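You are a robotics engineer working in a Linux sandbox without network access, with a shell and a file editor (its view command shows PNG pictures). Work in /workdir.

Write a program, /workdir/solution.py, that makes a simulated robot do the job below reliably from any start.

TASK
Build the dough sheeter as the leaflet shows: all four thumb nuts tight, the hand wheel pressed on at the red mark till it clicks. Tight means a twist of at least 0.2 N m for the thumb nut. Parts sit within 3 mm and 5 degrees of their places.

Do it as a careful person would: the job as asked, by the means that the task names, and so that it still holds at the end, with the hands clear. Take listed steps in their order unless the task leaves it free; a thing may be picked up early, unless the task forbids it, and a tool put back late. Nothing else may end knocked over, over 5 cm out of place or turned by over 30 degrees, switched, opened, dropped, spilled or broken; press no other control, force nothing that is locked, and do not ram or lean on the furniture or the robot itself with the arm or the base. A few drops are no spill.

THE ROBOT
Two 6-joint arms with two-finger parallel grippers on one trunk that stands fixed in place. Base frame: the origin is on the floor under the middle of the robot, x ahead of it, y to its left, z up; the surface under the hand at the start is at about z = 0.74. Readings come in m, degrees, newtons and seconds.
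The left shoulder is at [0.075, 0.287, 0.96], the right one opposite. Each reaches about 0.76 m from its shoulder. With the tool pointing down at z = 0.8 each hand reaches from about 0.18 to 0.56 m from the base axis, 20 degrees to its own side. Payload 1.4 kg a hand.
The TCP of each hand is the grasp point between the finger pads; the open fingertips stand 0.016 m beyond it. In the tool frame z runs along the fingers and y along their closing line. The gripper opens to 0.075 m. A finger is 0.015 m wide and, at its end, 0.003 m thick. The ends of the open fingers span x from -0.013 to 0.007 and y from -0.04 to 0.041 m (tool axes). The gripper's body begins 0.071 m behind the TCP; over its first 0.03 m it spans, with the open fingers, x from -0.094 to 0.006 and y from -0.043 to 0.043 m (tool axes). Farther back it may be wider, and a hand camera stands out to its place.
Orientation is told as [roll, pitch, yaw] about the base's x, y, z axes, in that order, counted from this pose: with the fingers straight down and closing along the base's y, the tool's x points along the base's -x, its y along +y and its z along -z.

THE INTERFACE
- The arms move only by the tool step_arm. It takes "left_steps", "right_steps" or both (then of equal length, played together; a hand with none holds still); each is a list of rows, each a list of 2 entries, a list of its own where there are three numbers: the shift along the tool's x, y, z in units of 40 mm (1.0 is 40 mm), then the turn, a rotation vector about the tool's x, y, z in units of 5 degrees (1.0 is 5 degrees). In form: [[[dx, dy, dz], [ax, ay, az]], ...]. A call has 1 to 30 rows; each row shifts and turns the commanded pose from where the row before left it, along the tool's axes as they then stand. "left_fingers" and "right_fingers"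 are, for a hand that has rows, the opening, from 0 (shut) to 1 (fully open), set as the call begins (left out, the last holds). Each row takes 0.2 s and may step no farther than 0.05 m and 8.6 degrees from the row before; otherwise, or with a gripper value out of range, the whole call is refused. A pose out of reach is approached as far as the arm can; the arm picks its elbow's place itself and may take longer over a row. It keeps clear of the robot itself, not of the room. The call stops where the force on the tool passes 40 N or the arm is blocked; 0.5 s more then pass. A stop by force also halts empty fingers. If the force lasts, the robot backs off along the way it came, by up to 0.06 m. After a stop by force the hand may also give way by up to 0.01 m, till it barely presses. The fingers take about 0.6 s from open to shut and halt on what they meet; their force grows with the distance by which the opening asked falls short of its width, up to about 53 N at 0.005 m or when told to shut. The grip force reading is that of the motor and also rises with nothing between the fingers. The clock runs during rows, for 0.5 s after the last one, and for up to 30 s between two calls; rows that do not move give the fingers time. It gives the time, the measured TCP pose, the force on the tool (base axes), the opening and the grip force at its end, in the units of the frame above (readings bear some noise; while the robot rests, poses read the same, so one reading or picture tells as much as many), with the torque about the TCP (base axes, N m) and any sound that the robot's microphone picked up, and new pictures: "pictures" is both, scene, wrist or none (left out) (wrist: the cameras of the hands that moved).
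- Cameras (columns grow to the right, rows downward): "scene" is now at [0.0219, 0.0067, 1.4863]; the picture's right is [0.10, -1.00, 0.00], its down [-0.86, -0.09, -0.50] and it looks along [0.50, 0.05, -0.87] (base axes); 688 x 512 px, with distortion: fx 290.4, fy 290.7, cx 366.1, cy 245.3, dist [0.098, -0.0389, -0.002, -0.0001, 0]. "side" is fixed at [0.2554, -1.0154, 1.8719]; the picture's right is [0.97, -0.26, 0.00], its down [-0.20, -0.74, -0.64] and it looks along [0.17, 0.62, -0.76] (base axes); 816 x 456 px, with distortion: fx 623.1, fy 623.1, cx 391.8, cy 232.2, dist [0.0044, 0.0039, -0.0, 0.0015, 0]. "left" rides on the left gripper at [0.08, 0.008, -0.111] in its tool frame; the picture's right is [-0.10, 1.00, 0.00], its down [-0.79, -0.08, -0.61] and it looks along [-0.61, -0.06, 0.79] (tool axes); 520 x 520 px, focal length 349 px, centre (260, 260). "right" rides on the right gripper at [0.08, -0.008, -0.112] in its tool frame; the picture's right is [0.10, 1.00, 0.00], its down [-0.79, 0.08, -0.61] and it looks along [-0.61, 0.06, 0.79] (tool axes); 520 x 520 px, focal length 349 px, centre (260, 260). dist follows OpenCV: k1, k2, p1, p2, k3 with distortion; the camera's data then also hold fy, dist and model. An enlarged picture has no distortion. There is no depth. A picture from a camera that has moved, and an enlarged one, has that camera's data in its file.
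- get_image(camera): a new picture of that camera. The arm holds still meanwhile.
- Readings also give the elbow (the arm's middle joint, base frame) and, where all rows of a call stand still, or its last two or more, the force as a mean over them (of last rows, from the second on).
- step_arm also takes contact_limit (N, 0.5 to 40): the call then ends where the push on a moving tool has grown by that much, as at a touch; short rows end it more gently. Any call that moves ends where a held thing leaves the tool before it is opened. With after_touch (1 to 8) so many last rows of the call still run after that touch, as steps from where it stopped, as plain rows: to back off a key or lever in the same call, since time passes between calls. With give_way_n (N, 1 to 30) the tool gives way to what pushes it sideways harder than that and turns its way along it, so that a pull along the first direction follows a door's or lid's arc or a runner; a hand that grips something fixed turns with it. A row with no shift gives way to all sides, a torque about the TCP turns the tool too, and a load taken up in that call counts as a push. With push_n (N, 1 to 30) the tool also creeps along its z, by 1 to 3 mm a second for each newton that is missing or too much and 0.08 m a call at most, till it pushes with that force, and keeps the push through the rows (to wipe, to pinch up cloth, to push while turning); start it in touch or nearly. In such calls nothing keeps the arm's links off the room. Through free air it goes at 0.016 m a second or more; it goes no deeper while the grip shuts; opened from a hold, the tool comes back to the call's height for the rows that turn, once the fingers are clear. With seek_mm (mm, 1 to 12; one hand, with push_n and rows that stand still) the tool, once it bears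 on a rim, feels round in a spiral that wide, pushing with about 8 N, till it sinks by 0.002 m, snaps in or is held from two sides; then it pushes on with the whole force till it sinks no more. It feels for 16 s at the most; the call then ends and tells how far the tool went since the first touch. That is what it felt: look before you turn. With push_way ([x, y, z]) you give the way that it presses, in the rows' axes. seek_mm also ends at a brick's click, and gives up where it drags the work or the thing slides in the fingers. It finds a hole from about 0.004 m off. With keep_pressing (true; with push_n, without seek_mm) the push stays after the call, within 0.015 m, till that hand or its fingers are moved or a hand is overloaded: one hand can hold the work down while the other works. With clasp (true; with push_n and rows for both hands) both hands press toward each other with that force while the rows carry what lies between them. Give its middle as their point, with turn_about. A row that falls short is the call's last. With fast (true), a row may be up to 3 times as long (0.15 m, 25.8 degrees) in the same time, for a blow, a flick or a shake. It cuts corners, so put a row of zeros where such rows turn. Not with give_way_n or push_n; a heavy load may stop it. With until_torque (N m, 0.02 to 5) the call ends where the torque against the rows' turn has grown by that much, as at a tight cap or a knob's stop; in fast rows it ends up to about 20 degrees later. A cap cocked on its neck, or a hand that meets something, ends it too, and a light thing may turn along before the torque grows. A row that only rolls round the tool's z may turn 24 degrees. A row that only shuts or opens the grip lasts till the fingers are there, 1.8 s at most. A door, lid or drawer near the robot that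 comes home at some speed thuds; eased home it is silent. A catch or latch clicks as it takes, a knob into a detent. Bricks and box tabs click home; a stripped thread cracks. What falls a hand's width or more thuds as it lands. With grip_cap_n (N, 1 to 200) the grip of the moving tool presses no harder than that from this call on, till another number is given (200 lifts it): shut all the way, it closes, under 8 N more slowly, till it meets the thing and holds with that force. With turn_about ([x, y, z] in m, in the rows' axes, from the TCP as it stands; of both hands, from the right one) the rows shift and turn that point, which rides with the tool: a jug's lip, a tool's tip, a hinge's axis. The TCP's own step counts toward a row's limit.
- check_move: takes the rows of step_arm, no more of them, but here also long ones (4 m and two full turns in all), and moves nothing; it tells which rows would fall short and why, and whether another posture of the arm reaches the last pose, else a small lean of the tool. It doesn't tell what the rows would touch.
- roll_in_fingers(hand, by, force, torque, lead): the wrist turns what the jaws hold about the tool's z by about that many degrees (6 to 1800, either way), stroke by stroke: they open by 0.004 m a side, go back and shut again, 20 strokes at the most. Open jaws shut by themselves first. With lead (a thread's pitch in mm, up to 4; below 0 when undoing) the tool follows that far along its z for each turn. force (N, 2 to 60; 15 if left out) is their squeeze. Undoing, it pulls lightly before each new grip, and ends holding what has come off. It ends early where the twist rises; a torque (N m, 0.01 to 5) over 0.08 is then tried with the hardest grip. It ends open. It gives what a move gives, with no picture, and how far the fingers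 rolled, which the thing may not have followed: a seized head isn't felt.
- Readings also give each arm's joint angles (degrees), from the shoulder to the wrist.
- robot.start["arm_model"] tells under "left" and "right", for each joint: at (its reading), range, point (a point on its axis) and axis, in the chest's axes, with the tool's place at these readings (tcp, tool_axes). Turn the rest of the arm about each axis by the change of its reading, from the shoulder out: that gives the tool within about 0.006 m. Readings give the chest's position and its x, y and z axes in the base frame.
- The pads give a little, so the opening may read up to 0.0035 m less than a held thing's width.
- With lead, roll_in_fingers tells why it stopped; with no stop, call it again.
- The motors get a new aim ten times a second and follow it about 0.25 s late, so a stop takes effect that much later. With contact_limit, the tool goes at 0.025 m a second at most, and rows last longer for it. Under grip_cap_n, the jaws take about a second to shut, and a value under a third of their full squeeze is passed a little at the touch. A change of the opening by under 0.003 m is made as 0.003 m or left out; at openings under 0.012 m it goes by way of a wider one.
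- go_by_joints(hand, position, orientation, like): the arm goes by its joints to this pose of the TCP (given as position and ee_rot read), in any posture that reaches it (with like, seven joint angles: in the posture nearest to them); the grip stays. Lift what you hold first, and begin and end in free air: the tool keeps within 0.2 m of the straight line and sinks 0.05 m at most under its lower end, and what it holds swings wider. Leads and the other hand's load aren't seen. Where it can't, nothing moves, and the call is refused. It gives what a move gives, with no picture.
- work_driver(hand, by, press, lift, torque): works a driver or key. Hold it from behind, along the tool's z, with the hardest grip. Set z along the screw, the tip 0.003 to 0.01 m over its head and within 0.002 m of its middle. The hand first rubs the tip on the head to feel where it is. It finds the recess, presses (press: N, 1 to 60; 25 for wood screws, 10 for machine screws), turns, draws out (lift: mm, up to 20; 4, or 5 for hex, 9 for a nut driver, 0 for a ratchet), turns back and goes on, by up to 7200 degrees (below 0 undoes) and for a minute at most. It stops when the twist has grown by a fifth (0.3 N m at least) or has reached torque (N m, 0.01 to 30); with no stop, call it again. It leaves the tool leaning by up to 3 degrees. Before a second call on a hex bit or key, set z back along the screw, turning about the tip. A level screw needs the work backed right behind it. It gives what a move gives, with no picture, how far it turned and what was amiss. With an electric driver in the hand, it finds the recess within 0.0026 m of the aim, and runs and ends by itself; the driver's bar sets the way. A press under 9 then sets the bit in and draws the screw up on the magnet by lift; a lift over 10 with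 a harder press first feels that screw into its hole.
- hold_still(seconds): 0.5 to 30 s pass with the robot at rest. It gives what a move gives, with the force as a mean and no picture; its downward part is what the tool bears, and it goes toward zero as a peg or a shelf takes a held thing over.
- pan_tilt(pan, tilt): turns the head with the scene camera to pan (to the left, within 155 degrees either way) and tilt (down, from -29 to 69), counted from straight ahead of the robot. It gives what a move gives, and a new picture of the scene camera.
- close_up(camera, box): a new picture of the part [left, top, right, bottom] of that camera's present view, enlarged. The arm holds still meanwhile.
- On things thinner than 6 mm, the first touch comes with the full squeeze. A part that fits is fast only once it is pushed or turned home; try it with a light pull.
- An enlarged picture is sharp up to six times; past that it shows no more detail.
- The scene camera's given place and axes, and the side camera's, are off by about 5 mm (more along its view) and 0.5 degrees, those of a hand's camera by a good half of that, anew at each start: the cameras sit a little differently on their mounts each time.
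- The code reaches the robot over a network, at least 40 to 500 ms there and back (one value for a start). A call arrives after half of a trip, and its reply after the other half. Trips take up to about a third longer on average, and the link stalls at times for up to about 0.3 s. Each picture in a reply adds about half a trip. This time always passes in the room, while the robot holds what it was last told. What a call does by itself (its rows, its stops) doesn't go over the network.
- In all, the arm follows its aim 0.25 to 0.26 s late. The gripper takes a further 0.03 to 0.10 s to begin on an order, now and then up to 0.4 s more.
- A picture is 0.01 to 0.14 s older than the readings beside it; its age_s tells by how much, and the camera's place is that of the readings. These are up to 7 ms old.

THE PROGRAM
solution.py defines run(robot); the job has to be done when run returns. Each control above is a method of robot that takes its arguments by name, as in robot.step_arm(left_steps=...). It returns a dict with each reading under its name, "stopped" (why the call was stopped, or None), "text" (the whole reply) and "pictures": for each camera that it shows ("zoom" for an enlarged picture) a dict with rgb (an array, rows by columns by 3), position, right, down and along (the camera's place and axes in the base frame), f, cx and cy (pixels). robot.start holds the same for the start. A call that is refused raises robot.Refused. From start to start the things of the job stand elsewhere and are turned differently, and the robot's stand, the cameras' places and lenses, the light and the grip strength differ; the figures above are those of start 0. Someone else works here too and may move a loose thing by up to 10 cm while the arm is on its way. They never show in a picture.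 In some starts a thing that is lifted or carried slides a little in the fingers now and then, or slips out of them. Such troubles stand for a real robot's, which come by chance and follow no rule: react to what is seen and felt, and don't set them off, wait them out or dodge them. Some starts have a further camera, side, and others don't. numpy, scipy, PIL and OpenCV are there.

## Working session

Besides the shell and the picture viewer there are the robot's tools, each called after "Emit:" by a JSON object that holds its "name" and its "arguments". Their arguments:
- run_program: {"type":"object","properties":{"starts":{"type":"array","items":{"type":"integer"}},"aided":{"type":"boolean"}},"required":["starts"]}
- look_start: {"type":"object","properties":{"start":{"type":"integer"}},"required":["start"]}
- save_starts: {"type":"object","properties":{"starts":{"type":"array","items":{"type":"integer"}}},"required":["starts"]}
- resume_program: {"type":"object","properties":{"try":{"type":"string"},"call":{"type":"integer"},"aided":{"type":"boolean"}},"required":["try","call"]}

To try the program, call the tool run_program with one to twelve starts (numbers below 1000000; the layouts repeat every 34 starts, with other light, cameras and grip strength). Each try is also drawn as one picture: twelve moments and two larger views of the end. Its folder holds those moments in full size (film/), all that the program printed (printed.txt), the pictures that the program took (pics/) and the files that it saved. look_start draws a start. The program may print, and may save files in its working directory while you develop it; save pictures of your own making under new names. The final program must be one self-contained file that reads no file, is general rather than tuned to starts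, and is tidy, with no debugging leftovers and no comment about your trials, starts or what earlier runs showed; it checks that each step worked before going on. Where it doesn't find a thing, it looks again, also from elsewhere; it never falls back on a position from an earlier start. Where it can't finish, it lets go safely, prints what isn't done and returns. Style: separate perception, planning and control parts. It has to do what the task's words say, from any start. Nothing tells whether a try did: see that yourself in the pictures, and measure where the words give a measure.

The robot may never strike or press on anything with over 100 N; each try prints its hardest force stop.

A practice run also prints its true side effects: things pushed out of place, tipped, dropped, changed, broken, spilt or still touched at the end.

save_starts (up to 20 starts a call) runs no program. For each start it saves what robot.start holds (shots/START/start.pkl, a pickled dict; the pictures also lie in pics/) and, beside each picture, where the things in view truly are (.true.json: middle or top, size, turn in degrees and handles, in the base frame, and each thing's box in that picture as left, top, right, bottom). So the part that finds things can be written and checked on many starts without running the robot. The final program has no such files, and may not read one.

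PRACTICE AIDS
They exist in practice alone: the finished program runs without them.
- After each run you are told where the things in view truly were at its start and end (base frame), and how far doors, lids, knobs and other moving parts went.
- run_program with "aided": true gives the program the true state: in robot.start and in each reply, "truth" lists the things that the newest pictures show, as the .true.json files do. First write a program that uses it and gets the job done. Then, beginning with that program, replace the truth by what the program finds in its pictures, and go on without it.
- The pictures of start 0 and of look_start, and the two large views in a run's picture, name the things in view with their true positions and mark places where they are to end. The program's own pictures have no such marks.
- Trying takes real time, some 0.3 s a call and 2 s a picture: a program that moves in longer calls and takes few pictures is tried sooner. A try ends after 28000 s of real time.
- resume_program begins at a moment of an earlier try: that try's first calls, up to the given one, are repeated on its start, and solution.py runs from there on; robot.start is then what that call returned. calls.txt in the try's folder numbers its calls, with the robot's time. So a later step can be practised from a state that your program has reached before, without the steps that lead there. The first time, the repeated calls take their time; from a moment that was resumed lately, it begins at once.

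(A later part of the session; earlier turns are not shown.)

```bash
cd /workdir; cat src/b_parts.py src/f_track.py
```

```text
# ======================================================================================
# The kit: shapes (long side along x, foot at z = 0) and places on the base
# ======================================================================================

CORNERS = list(itertools.product((-1, 1), (-1, 1)))
ROLLERS = ('plain', 'drive')
PLATE_TOP = 12
STUD_X, STUD_Y, STUD_TOP = 28, 105, 128
POST_X, POST_Y, POST_TOP, PIN_TOP = 56, 55, 52, 60


def base_shape():
    shape = Shape(3).box(-89.6, 89.6, -129.5, 129.5, 0, 10.5).box(-87, 87, -127, 127, 0, PLATE_TOP, False)
    shape.rectangle(-82, -50, -125.5, -93.5, PLATE_TOP)
    shape.spacing = 1.5 * MM
    for a, b in CORNERS:
        shape.cylinder((a * POST_X, b * POST_Y, PLATE_TOP), 11, POST_TOP - PLATE_TOP - 0.3, rings=(1,))
        shape.cylinder((a * POST_X, b * POST_Y, POST_TOP), 3.9, PIN_TOP - POST_TOP - 2, rings=())
        shape.cylinder((a * STUD_X, b * STUD_Y, PLATE_TOP), 5, 108 - PLATE_TOP, rings=())
        shape.cylinder((a * STUD_X, b * STUD_Y, 109), 4, STUD_TOP - 110, rings=())
        shape.ring((a * STUD_X, b * STUD_Y, STUD_TOP), 3)
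    return shape


def block_shape():
    shape = Shape(1.5).box(-40, 40, -12, 12, 0, 21, False).rectangle(-40, 40, -12, 12, 0)
    for a in (-1, 1):
        shape.box(*sorted((a * 7.8, a * 40)), -12, 12, 0, 36, False).ring((a * STUD_X, 0, 36), 5.2).ring((a * STUD_X, 0, 0), 5.4)
        shape.loop([(a * 8.2, -12, 36), (a * 40, -12, 36), (a * 40, 12, 36), (a * 8.2, 12, 36)])
        shape.line((-4, a * 12, 21), (4, a * 12, 21))
        for b in (-12, 12):
            shape.line((a * 40, b, 0), (a * 40, b, 36)).line((a * 7.8, b, 26), (a * 7.8, b, 34)).line((a * 4, b, 21), (a * 7.5, b, 24.5))
    return shape


def bar_shape(height):
    shape = Shape(1.5).box(-39.8, 39.8, -11.8, 11.8, 0.25, height - 0.25)
    for x, z in itertools.product((-STUD_X, STUD_X), (0, height)):
        shape.ring((x, 0, z), 5.4)
    return shape


def board_shape():
    shape = Shape(2).box(-85, 85, -29, 29, 0, 8, False).rectangle(-85, 85, -29, 29, 0.3)
    for a in (-1, 1):
        lip = sorted((a * 85, a * 77.2))
        shape.box(*lip, -29, 29, 8, 18, False).rectangle(*lip, -29, 29, 17.7)
        shape.ring((a * POST_Y, 0, 7.9), 4.4).ring((a * POST_Y, 0, 0.1), 4.4)
        shape.line((a * 77.2, -29, 8), (a * 77.2, 29, 8)).line((-77, a * 29, 7.8), (77, a * 29, 7.8))
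        for b in (-29, 29):
            shape.line((a * 85, b, 0), (a * 85, b, 18))
    return shape


def guard_shape():
    shape = Shape(2.5).box(-120, 120, -42, 42, 0.2, 3.8).box(-44.3, 44.3, -7.9, 7.9, 4, 27)
    for a, b in CORNERS:
        shape.ring((a * STUD_Y, b * STUD_X, 4), 5.3).ring((a * STUD_Y, b * STUD_X, 0), 5.3)
    return shape


def nut_shape():
    return Shape(1.5).cylinder((0, 0, 4), 13.1, 10).cylinder((0, 0, 0), 8.3, 4, rings=(0,)).ring((0, 0, 14), 4).ring((0, 0, 0), 4.2)


def roller_shape(driven):
    """A roller's origin lies on its axis; the red collar is at +x."""
    shape = Shape(2.5).cylinder((-90.5, 0, 0), 20, 181, 0).cylinder((-120.5, 0, 0), 6.9, 30, 0, rings=(0,))
    shape.cylinder((90.5, 0, 0), 6.9, 30, 0, rings=() if driven else (1,))
    if driven:
        shape.cylinder((120.5, 0, 0), 10.8, 9, 0).cylinder((129.5, 0, 0), 6.9, 19.5, 0, rings=(1,))
    return shape


def wheel_shape():
    shape = Shape(2).ring((0, 0, 10.6), 49.1).ring((0, 0, 2), 49.9).ring((0, 0, 10.6), 39).ring((0, 0, 2), 39)
    shape.cylinder((0, 0, 0), 13.5, 25.3, rings=(1,)).cylinder((44, 0, 16), 8.2, 27, rings=(1,))
    for k, side in itertools.product(range(3), (-4.5, 4.5)):
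        shape.line(rot_z(k * 120 * DEG) @ (15, side, 8.3), rot_z(k * 120 * DEG) @ (38, side, 8.3))
    shape.box(0, 40, -4.4, 4.4, 1, 8.2, False)
    return shape.hoop(44.5, 5.2, 1, 11)


def cradle_shape():
    shape = Shape(3).box(-60, 60, -64, 64, 0, 6, False)
    for y in (-61, -18, 18, 61):
        shape.box(-60, 60, y - 3, y + 3, 0, 14, False)
    return shape


def leaflet_shape():
    """The leaflet's face; it stands on its -x edge and leans back."""
    return Shape(6).box(0, 298, -210, 210, -3, 0, False).rectangle(0, 298, -210, 210, 0)


LEAFLET_LEAN = frame((0, 0, 2 * MM), rot_y(-60 * DEG))
SHAPES = {'base': base_shape(), 'cradle': cradle_shape(), 'block': block_shape(), 'spacer': bar_shape(8), 'clamp': bar_shape(16),
          'board': board_shape(), 'guard': guard_shape(), 'nut': nut_shape(), 'wheel': wheel_shape(),
          'plain': roller_shape(False), 'drive': roller_shape(True), 'leaflet': leaflet_shape()}


def all_of(first, second):
    return (first[:, None] @ second).reshape(-1, 4, 4)


# The poses in which a part looks and serves the same.
EITHER_END, ANY_ROLL = spins(2, (0, 180)), spins(0, range(0, 360, 6))
ALIKE = {'block': EITHER_END, 'board': EITHER_END, 'guard': EITHER_END, 'wheel': spins(2, (0,)), 'nut': spins(2, range(0, 360, 6)),
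         'plain': all_of(EITHER_END, ANY_ROLL), 'drive': ANY_ROLL,
         **{bar: all_of(EITHER_END, frame(SHAPES[bar].middle) @ spins(0, (0, 180)) @ frame(-SHAPES[bar].middle)) for bar in ('spacer', 'clamp')}}

# The ways in which a part can lie on the table: how many quarter turns each is from upright, and the part's rotation then.
ON_SIDE, ON_END, UPSIDE_DOWN = rot_x(90 * DEG), rot_y(90 * DEG), rot_x(180 * DEG)
FACES = {kind: [(0, np.eye(3))] for kind in ALIKE}
FACES['block'] += [(1, ON_SIDE), (1, ON_END), (2, UPSIDE_DOWN)]
FACES['spacer'] += [(1, ON_END), (2, ON_SIDE)]
FACES['clamp'] += [(1, ON_END), (2, ON_SIDE)]
FACES['nut'] += [(1, ON_SIDE), (2, UPSIDE_DOWN)]
FACES['board'] += [(1, ON_SIDE), (2, UPSIDE_DOWN)]
FACES['wheel'] += [(2, rot_y(-20 * DEG) @ UPSIDE_DOWN)]
SPOKES = spins(2, (0, 120, 240))


def grounded(kind, rot, place=(0, 0), height=0.0):
    """The pose of a part so rotated that touches the level of height, with its middle over a place."""
    shape = SHAPES[kind]
    return frame(np.r_[place - (rot @ shape.middle)[:2], height - (shape.skin @ rot[2]).min()], rot)


def nearest_rest(kind, pose):
    """For a part in any pose: the quarter turns of the face that is most downward, the like pose that goes by that
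    face, and the pose that the part takes when it is laid flat on the table on that face."""
    alike, ups = pose @ ALIKE[kind], np.array([rot[2] for _, rot in FACES[kind]])
    k, face = np.unravel_index(np.argmax(alike[:, 2, :3] @ ups.T), (len(alike), len(ups)))
    rot = alike[k, :3, :3]
    level = turn_between(rot @ ups[face], UP) @ rot
    return FACES[kind][face][0], alike[k], grounded(kind, level, carry(pose, SHAPES[kind].middle)[:2], TABLE_Z)


# ======================================================================================
# Perception: keeping track of the hands and the parts
# ======================================================================================

class ArmModel:
    """Where a tool truly is for given readings: a Kalman filter over the arm's errors, fed by the hand camera.

    The errors are: joint offsets (6), joint play (6), shift (3) and tilt (2) of the arm's root, twist of the tool (6),
    and the shortfall of the nearly straight arm (1).
    """

    PLAY = np.array([0.002, 0.002, 0.002, 0.003, 0.003, 0.005])
    SIZES = np.r_[[0.022] * 6, PLAY, 0.012, 0.012, 0.006, [0.013] * 2, [0.0005] * 3, [0.003] * 3, 0.003]

    def __init__(self, hand):
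        self.hand = hand
        self.errors, self.covariance = np.zeros(len(self.SIZES)), np.diag(self.SIZES ** 2)

    @property
    def offsets(self):
        return self.errors[:6] + self.errors[6:12]

    @property
    def root(self):
        at = frame(arm_root(self.hand))
        return at @ twist_pose(np.r_[self.errors[12:17], 0]) @ inverse(at)

    def chain(self, q):
        chain, root = arm_chain(self.hand, q + self.offsets, self.errors[23]), self.root
        return Chain(root @ chain.tool @ twist_pose(self.errors[17:23]), carry(root, chain.pivots), chain.axes @ root[:3, :3].T)

    def true_pose(self, q, read):
        return self.chain(q).tool @ inverse(arm_chain(self.hand, q).tool) @ read

    def joints_for(self, poses):
        """Joint readings for true tool poses, and the room that is left there: 0 at a limit, 1 or more at ease."""
        poses = inverse(self.root) @ poses @ inverse(twist_pose(self.errors[17:23]))
        q, stretch = arm_joints(self.hand, poses, self.errors[23])
        q = q - self.offsets
        angle = np.minimum(np.minimum(q - JOINT_LOW, JOINT_HIGH - q).min(-1), INWARD_SWING + SIDE[self.hand] * q[..., 0])
        bend = (q[..., 2] - STRAIGHTEST_ELBOW) / (25 * DEG) + np.minimum(stretch, 0) / (25 * MM)
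        body = body_clearance(arm_chain(self.hand, q).tool) - 4 * MM
        return q, np.minimum.reduce([angle / (15 * DEG), bend, body / (20 * MM)])

    def slopes(self, q, point):
        """How a frame at point that rides with the tool moves with each of the errors."""
        def turning(axes, about):
            return np.hstack([np.cross(axes, point - about), axes])

        chain = self.chain(q)
        joints, tool = turning(chain.axes, chain.pivots), chain.tool[:3, :3].T
        inward = straightness(q[2] + self.offsets[2] - STRAIGHT_ELBOW) * unit(chain.pivots[1] - chain.pivots[3])
        return np.vstack([joints, joints, np.eye(6)[:3], turning(np.eye(3)[:2], chain.pivots[0]),
                          np.hstack([tool, 0 * tool]), turning(tool, chain.tool[:3, 3]), np.r_[inward, 0, 0, 0]]).T

    def doubt(self, q, point):
        slopes = self.slopes(q, point)
        return slopes @ self.covariance @ slopes.T + np.diag(np.r_[[0.2 * MM] * 3, [0.04 * DEG] * 3] ** 2)

    def travel(self, angles):
        """The play of a joint is forgotten as that joint moves."""
        keep = np.ones(len(self.SIZES))
        keep[6:12] = np.exp(-np.abs(angles) / (25 * DEG) - 0.01)
        self.errors *= keep
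        self.covariance = self.covariance * np.outer(keep, keep) + np.diag((1 - keep ** 2) * self.SIZES ** 2)

    def loosen(self, by):
        """Admits that the arm may be bent by that many times its usual play."""
        self.covariance[6:12, 6:12] += np.diag((by * self.PLAY) ** 2)

    def learn(self, q, expected, seen, covariance):
        before = self.doubt(q, expected[:3, 3])
        gain = self.covariance @ self.slopes(q, expected[:3, 3]).T @ np.linalg.inv(before)
        self.errors += gain @ twist_between(expected, seen)
        self.covariance -= gain @ (before - covariance) @ gain.T


class Part:
    def __init__(self, kind, pose):
        self.kind, self.shape, self.pose = kind, SHAPES[kind], pose
        self.state = 'loose'  # or 'held', 'mounted', 'lost'
        self.failures, self.pulls = [], 0

    @property
    def body(self):
        return self.shape, self.pose

    @property
    def at(self):
        return self.pose[:3, 3]

    @property
    def askew(self):
        """Tells if a loose part lies otherwise than upright on the table or in the cradle."""
        return self.pose[2, 2] < np.cos(2 * DEG) or abs(self.at[2] - TABLE_Z - LOOKS[self.kind].rest * MM) > 2.5 * MM

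    def come_to_rest(self, pose):
        """Takes a pose as seen; one that is nearly flat on the table is made quite so."""
        _, pose, level = nearest_rest(self.kind, pose)
        shift, turn = gap_between(pose, level)
        self.pose, self.state = level if shift < 4 * MM and turn < 6 * DEG else pose, 'loose'


class World:
    """All that stands on the table, as last seen."""

    def __init__(self, outline):
        self.outline, self.parts = outline, []

    def add(self, kind, pose):
        self.parts.append(Part(kind, pose))
        return self.parts[-1]

    def of_kind(self, kind, state=None):
        return [part for part in self.parts if part.kind == kind and state in (None, part.state)]

    @property
    def base(self):
        return self.of_kind('base')[0]

    def inland(self, points):
        """How far the points lie inside the table's edge."""
        inward = unit(np.roll(self.outline, 1, 0) - self.outline)[:, ::-1] * (-1, 1)
        inward *= np.sign(((self.outline.mean(0) - self.outline) * inward).sum(1, keepdims=True))
        return (points[..., :2] @ inward.T - (self.outline * inward).sum(1)).min(-1)

    def standing(self, but=None):
        return [part for part in self.parts if part.state in ('loose', 'mounted') and part is not but]

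    def lost(self):
        return [part for part in self.parts if part.state == 'lost']

    def assembly(self):
        return [part for part in self.parts if part.state == 'mounted' or part.kind == 'base']

    def unseen(self):
        """For each kind of which not all parts have been seen yet, how many are wanting."""
        return {kind: count - len(self.of_kind(kind)) for kind, count in KIT.items() if len(self.of_kind(kind)) < count}


def follow_assembly(world, survey):
    """Finds the base again, with all that is mounted on it, if it has been moved."""
    bodies, pivot = [part.body for part in world.assembly()], frame(world.base.at)
    view = survey.best_view(world.base.at)
    best = view.share(bodies, (), 2.5) + 0.12, np.eye(4)
    if best[0] < 0.62:
        twists = twist_grid(*[(0.12, 4 * MM)] * 2, None, None, None, (40 * DEG, 2 * DEG))
        for start in search_twist(view, bodies, (), pivot, twists, 4):
            motion = fit_edges(survey.views, bodies, (), pivot, (0.1, 0.1, 0, 0, 0, 0.5), start=start).motion
            moved = [(shape, motion @ pose) for shape, pose in bodies]
            share = survey.best_view(carry(motion, world.base.at)).share(moved, (), 2.5)
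            best = max(best, (share, motion), key=lambda result: result[0])
    for part in world.assembly():
        part.pose = best[1] @ part.pose


def take_stock(world, survey, doubt):
    """Checks the loose parts against the head camera's pictures and looks for those not seen yet; gives the pictures' error."""
    world.outline, views = survey.outline, survey.views
    if world.of_kind('base'):
        follow_assembly(world, survey)
    for part in world.standing():
        view = survey.best_view(part.at)
        hits, counts = view.agreement([part.body], [other.body for other in world.standing(but=part)], 3)
        if part.state == 'loose' and part.kind in ALIKE and hits[0] < 0.55 * (counts[0] - 10):
            part.state = 'lost'
        else:
            survey.strike_out(*part.body)
    known = world.standing()
    leaflet = None if world.of_kind('leaflet') else survey.find_leaflet()
    if leaflet is not None:
        world.add('leaflet', leaflet)
    for kind, count in world.unseen().items():
        for pose in survey.find(kind, count, [part.body for part in world.standing() if part.kind != 'cradle']):
            world.add(kind, pose)
    parts = world.standing()
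    if not parts:
        return np.eye(4)
    slack = [np.zeros(6) if part in known else (0.01, 0.01, 0.01, 0.03, 0.03, 0.03) if part.kind == 'leaflet'
             else (0.01, 0.01, 0, 0, 0, 0.05) for part in parts]
    fit = fit_edges(views, [part.body for part in parts], (), views[0].pose, doubt, slack, spreads=(3, 2, 1.3))
    for part, pose in zip(parts, fit.poses):
        part.pose = pose
    rollers = world.of_kind('plain', 'loose') + world.of_kind('drive', 'loose')
    if len(rollers) == 2 and not world.of_kind('cradle'):
        world.add('cradle', flat(*np.mean([roller.at[:2] for roller in rollers], 0), yaw_of(rollers[1].pose)))
    return fit.motion


SLACK = {'loose': (0.7 * MM, 0.7 * MM, 0.1 * MM, 0, 0, 0.5 * DEG), 'mounted': (0.3 * MM, 0.3 * MM, 0.2 * MM, 0, 0, 0.2 * DEG)}
FOCUS_SLACK, ASKEW_SLACK = (1.5 * MM, 1.5 * MM, 0.2 * MM, 0, 0, 3 * DEG), (MM, MM, MM, 2 * DEG, 2 * DEG, 2 * DEG)
ROLLER_SLACK = (MM, 0.6 * MM, 0.3 * MM, 0, 0, 0.4 * DEG)
SMALL_SLIP = (MM, 0.4 * MM, MM, 0.5 * DEG, 1 * DEG, 0.5 * DEG)
FRESH_SLIP = (2 * MM, MM, 2 * MM, 3 * DEG, 4 * DEG, 3 * DEG)
WIDE_SLIP = (6 * MM, MM, 6 * MM, 2 * DEG, 15 * DEG, 2 * DEG)


def slack_of(part, in_focus):
    """How far a part may be off the pose that it is known by."""
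    if in_focus:
        return ASKEW_SLACK if part.askew else FOCUS_SLACK
    return np.zeros(6) if part.kind == 'base' else ROLLER_SLACK if part.kind in ROLLERS else SLACK[part.state]


def place_camera(view, parts, others, doubt, focus=None):
    """Corrects a view's pose, known within doubt, by the parts that it shows, and the pose of the part in focus.

    Afterwards view.shares tells how well each of these parts is borne out. Gives the fit, or None where there is none.
    """
    pivot = frame(view.pose[:3, 3])
    counts = np.bincount(view.visible_edges([p.body for p in parts], others, 1500)[2], minlength=len(parts))
    parts = [part for part, count in zip(parts, counts) if count >= 10 and part.kind != 'leaflet']
    if not parts:
        return None
    bodies = [part.body for part in parts]
    slack = [slack_of(part, part is focus) for part in parts]

    def attempt(start, spreads, widen):
        fit = fit_edges([view], bodies, others, pivot, doubt * widen, slack, start, spreads)
        hits, counts = view.agreement([(shape, fit.motion @ at) for (shape, _), at in zip(bodies, fit.poses)], others)
        return hits.sum() / (counts.sum() + 10), fit, hits / (counts + 2), counts

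    blur = np.sqrt(np.trace(doubt[3:, 3:]))
    results = [attempt(None, (4, 2, 1.3), 1)]
    if results[0][0] < 0.7 or blur > 0.9 * DEG:
        results.append(attempt(None, (12, 8, 5, 3, 1.5), 2))
    if blur > 0.9 * DEG or max(result[0] for result in results) < 0.45:
        twists = twist_grid(*[None] * 3, *[(np.clip(3.5 * blur, 3 * DEG, 9 * DEG), 0.9 * DEG)] * 3)
        results += [attempt(start, (8, 8, 5, 3, 1.5), 2) for start in search_twist(view, bodies, others, pivot, twists, 4)]
    share, fit, shares, counts = max(results, key=lambda result: result[0] + 0.03 * (result is results[0]))
    view.shares.update({part: s for part, s, count in zip(parts, shares, counts) if count >= 15})
    if share < 0.45:
        return None
    view.pose = inverse(fit.motion) @ view.pose
    if view.shares.get(focus, 0) > FOUND_SHARE:
        focus.pose = fit.poses[parts.index(focus)]
    return fit


def look_around(view, part, others):
    """Searches the surroundings of a loose part's expected place for a pose that the view bears out better."""
    expected, pivot = part.pose, frame(part.at)
    turns = None if part.kind == 'nut' and not part.askew else (55 * DEG, 3 * MM / np.linalg.norm(part.shape.high[:2]))
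    twists = twist_grid(*[(42 * MM, 3 * MM)] * 2, None, None, None, turns)
    best = view.shares.get(part, 0) + 0.05
    for start in [np.zeros(6)] + search_twist(view, [part.body], others, pivot, twists, 4):
        sizes = (0.03, 0.03, 0, 0, 0, 0.6 * bool(turns)) if start.any() else (3 * MM, 3 * MM, 0, 0, 0, 0.05 * bool(turns))
        pose = fit_edges([view], [(part.shape, expected)], others, pivot, sizes, start=start).motion @ expected
        share = view.share([(part.shape, pose)], others)
        if share > max(best, FOUND_SHARE + 0.1) and not is_taken(pose, others):
            view.shares[part], part.pose, best = share, pose, share + 0.05


class HeadEye:
    """The head camera, whose error on its mount is learnt from the first survey."""

    FIRST_DOUBT = np.diag(np.r_[[5 * MM] * 3, [0.5 * DEG] * 3] ** 2)
    DOUBT = np.diag(np.r_[[MM] * 3, [0.12 * DEG] * 3] ** 2)

    def __init__(self):
        self.whole, self.error = None, np.eye(4)

    def box(self, point, half):
        """The part of the present picture around a point, as wide as the angle half to either side."""
        half = max(half * self.whole.f, self.whole.size[0] / 12) * self.whole.size / self.whole.size[0]
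        middle = np.clip(self.whole.project(point), half, self.whole.size - half)
        return [int(v) for v in np.r_[middle - half, middle + half]]

    def view(self, picture, chains=()):
        """An enlarged picture, blind where the arms are."""
        view = View(picture)
        view.pose = self.whole.given @ self.error @ inverse(self.whole.given) @ view.given
        mask = np.zeros(view.blind.shape, np.uint8)
        for hand, chain, opening in chains:
            points = hand_points(hand, int(opening / MM))
            x, y, z = points.T
            groups = [(z > -0.058) & (y > 0), (z > -0.058) & (y < 0), (z < -0.056) & (x < 0.01), (z < -0.09) & (x > 0.06)]
            lumps = [carry(chain.tool, points[group]) for group in groups]
            lumps += [np.vstack([a + 0.05 * BALL, b + 0.05 * BALL]) for a, b in zip(chain.pivots[1:4], chain.pivots[2:5])]
            for lump in lumps:
                cv2.fillConvexPoly(mask, cv2.convexHull(np.clip(view.project(lump), -1e4, 1e4).astype(np.int32)), 1)
        view.blind = mask > 0
        return view

    def correct(self, motion):
        self.error = inverse(self.whole.given) @ inverse(motion) @ self.whole.given @ self.error


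class HandEye:
    """A hand camera: from its pictures come its own true place, that of the part in the hand and those of the others."""

    def __init__(self, hand, model, start):
        self.hand, self.model = hand, model
        self.told = inverse(read_pose(hand, start)) @ View(start['pictures'][hand]).given
        self.mount = self.told

    def view(self, reading):
        view = View(reading['pictures'][self.hand])
        view.joints, view.opening = read_joints(self.hand, reading), reading[self.hand + '_gripper_width']
        view.pose = self.model.true_pose(view.joints, view.given @ inverse(self.told)) @ self.mount
        return view

    def calibrate(self, readings):
        """Finds how the camera sits on its mount from the outlines of the open fingers."""
        views = [self.view(reading) for reading in readings]
        for view in views:
            view.pose = self.told
        fingers = [(finger_outlines(views[0].opening), np.eye(4))]
        starts = search_twist(views[0], fingers, (), self.told, twist_grid(*[(5 * MM, MM)] * 2, (9 * MM, 1.5 * MM), *[None] * 3), 2)
        fits = [fit_edges(views, fingers, (), self.told, (0.002, 0.002, 0.004, 0.004, 0.004, 0.004), start=start) for start in starts]
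        best = max(fits, key=lambda fit: sum(view.share([(fingers[0][0], fit.motion)]) for view in views))
        self.mount = inverse(best.motion) @ self.told

    def hide_hand(self, view):
        def pixels(points):
            return np.rint(view.pixels(carry(inverse(self.mount), points))).astype(np.int32)

        mask = np.zeros(view.blind.shape, np.uint8)
        edge = pixels(SLIDE_EDGE)
        shapes = [pixels(finger) for finger in both_fingers(FINGER_OUTER[::-1] + FINGER_INNER + FINGER_ROOT, view.opening)]
        for shape in shapes + [np.vstack([edge, edge[::-1] + (0, 400)]).astype(np.int32)]:
            cv2.fillPoly(mask, [shape], 1)
        view.blind = cv2.dilate(mask, np.ones((7, 7))) > 0

    def locate(self, view, parts, others, focus=None):
        """Finds the camera's place among the parts, and with it the place of the part in focus."""
        expected = view.pose
        placing = place_camera(view, parts, others, self.model.doubt(view.joints, expected[:3, 3]), focus)
        if placing:
            self.model.learn(view.joints, expected, view.pose, placing.covariance)

    def locate_by(self, view, second, body, others):
        """Corrects the camera's place by where a second view shows the part in the hand.

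        That view's word on the distance only counts where the hand's camera has not made out the base.
        """
        pivot = frame(body[1][:3, 3])
        self.model.loosen(1.5)
        doubt = self.model.doubt(view.joints, pivot[:3, 3])
        fits = [fit_edges([second], [body], others, pivot, doubt, spreads=spreads) for spreads in ((4, 2, 1.3), (12, 8, 5, 3, 1.5))]
        shares = [second.share([(body[0], fit.motion @ body[1])], others) for fit in fits]
        fit = fits[int(shares[1] > shares[0] + 0.03)]
        if max(shares) > FOUND_SHARE:
            seen, ray = fit.motion @ pivot, unit((pivot - second.pose)[:3, 3])
            seen = shifted(seen, ((pivot - seen)[:3, 3] @ ray) * ray * (view.base_share > FOUND_SHARE))
            self.model.learn(view.joints, pivot, seen, fit.covariance)
            view.pose = seen @ inverse(pivot) @ view.pose

    def weigh_grip(self, views, part, grip, others, slip, search):
        """How well the pictures bear out a held part, and its pose in the tool's frame, which may be off grip by slip."""
        tool = views[0].pose @ inverse(self.mount)
        bodies, pivot = [(part.shape, tool @ grip)], tool @ frame((0, 0, 6 * MM))

        def attempt(start, sizes):
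            doubt = np.diag(np.square(sizes))
            if part.kind == 'nut':  # too small to show its distance; it can only have slid up or down
                slide = sizes[2] * tool[2, :3] * (1, 0, 1)
                doubt[:3, :3] = doubt[:3, :3] * (0.04, 1, 0.04) + np.outer(slide, slide)
            pose = fit_edges(views, bodies, others, pivot, doubt, start=start, spreads=(4, 2, 1.3)).motion @ tool @ grip
            hits, counts = np.sum([view.agreement([(part.shape, pose)], others) for view in views], 0).ravel()
            return hits / (counts + 5), inverse(tool) @ pose

        results = [attempt(None, slip)]
        if search and results[0][0] < 0.68:
            twists = twist_grid((9 * MM, 1.5 * MM), None, (9 * MM, 1.5 * MM), None, (21 * DEG, 1.5 * DEG), None)
            for start in search_twist(views[0], bodies, others, pivot, twists, 2):
                share, found = attempt(start, WIDE_SLIP)
                results.append((share - 0.06, found))
        return max(results, key=lambda result: result[0])
```

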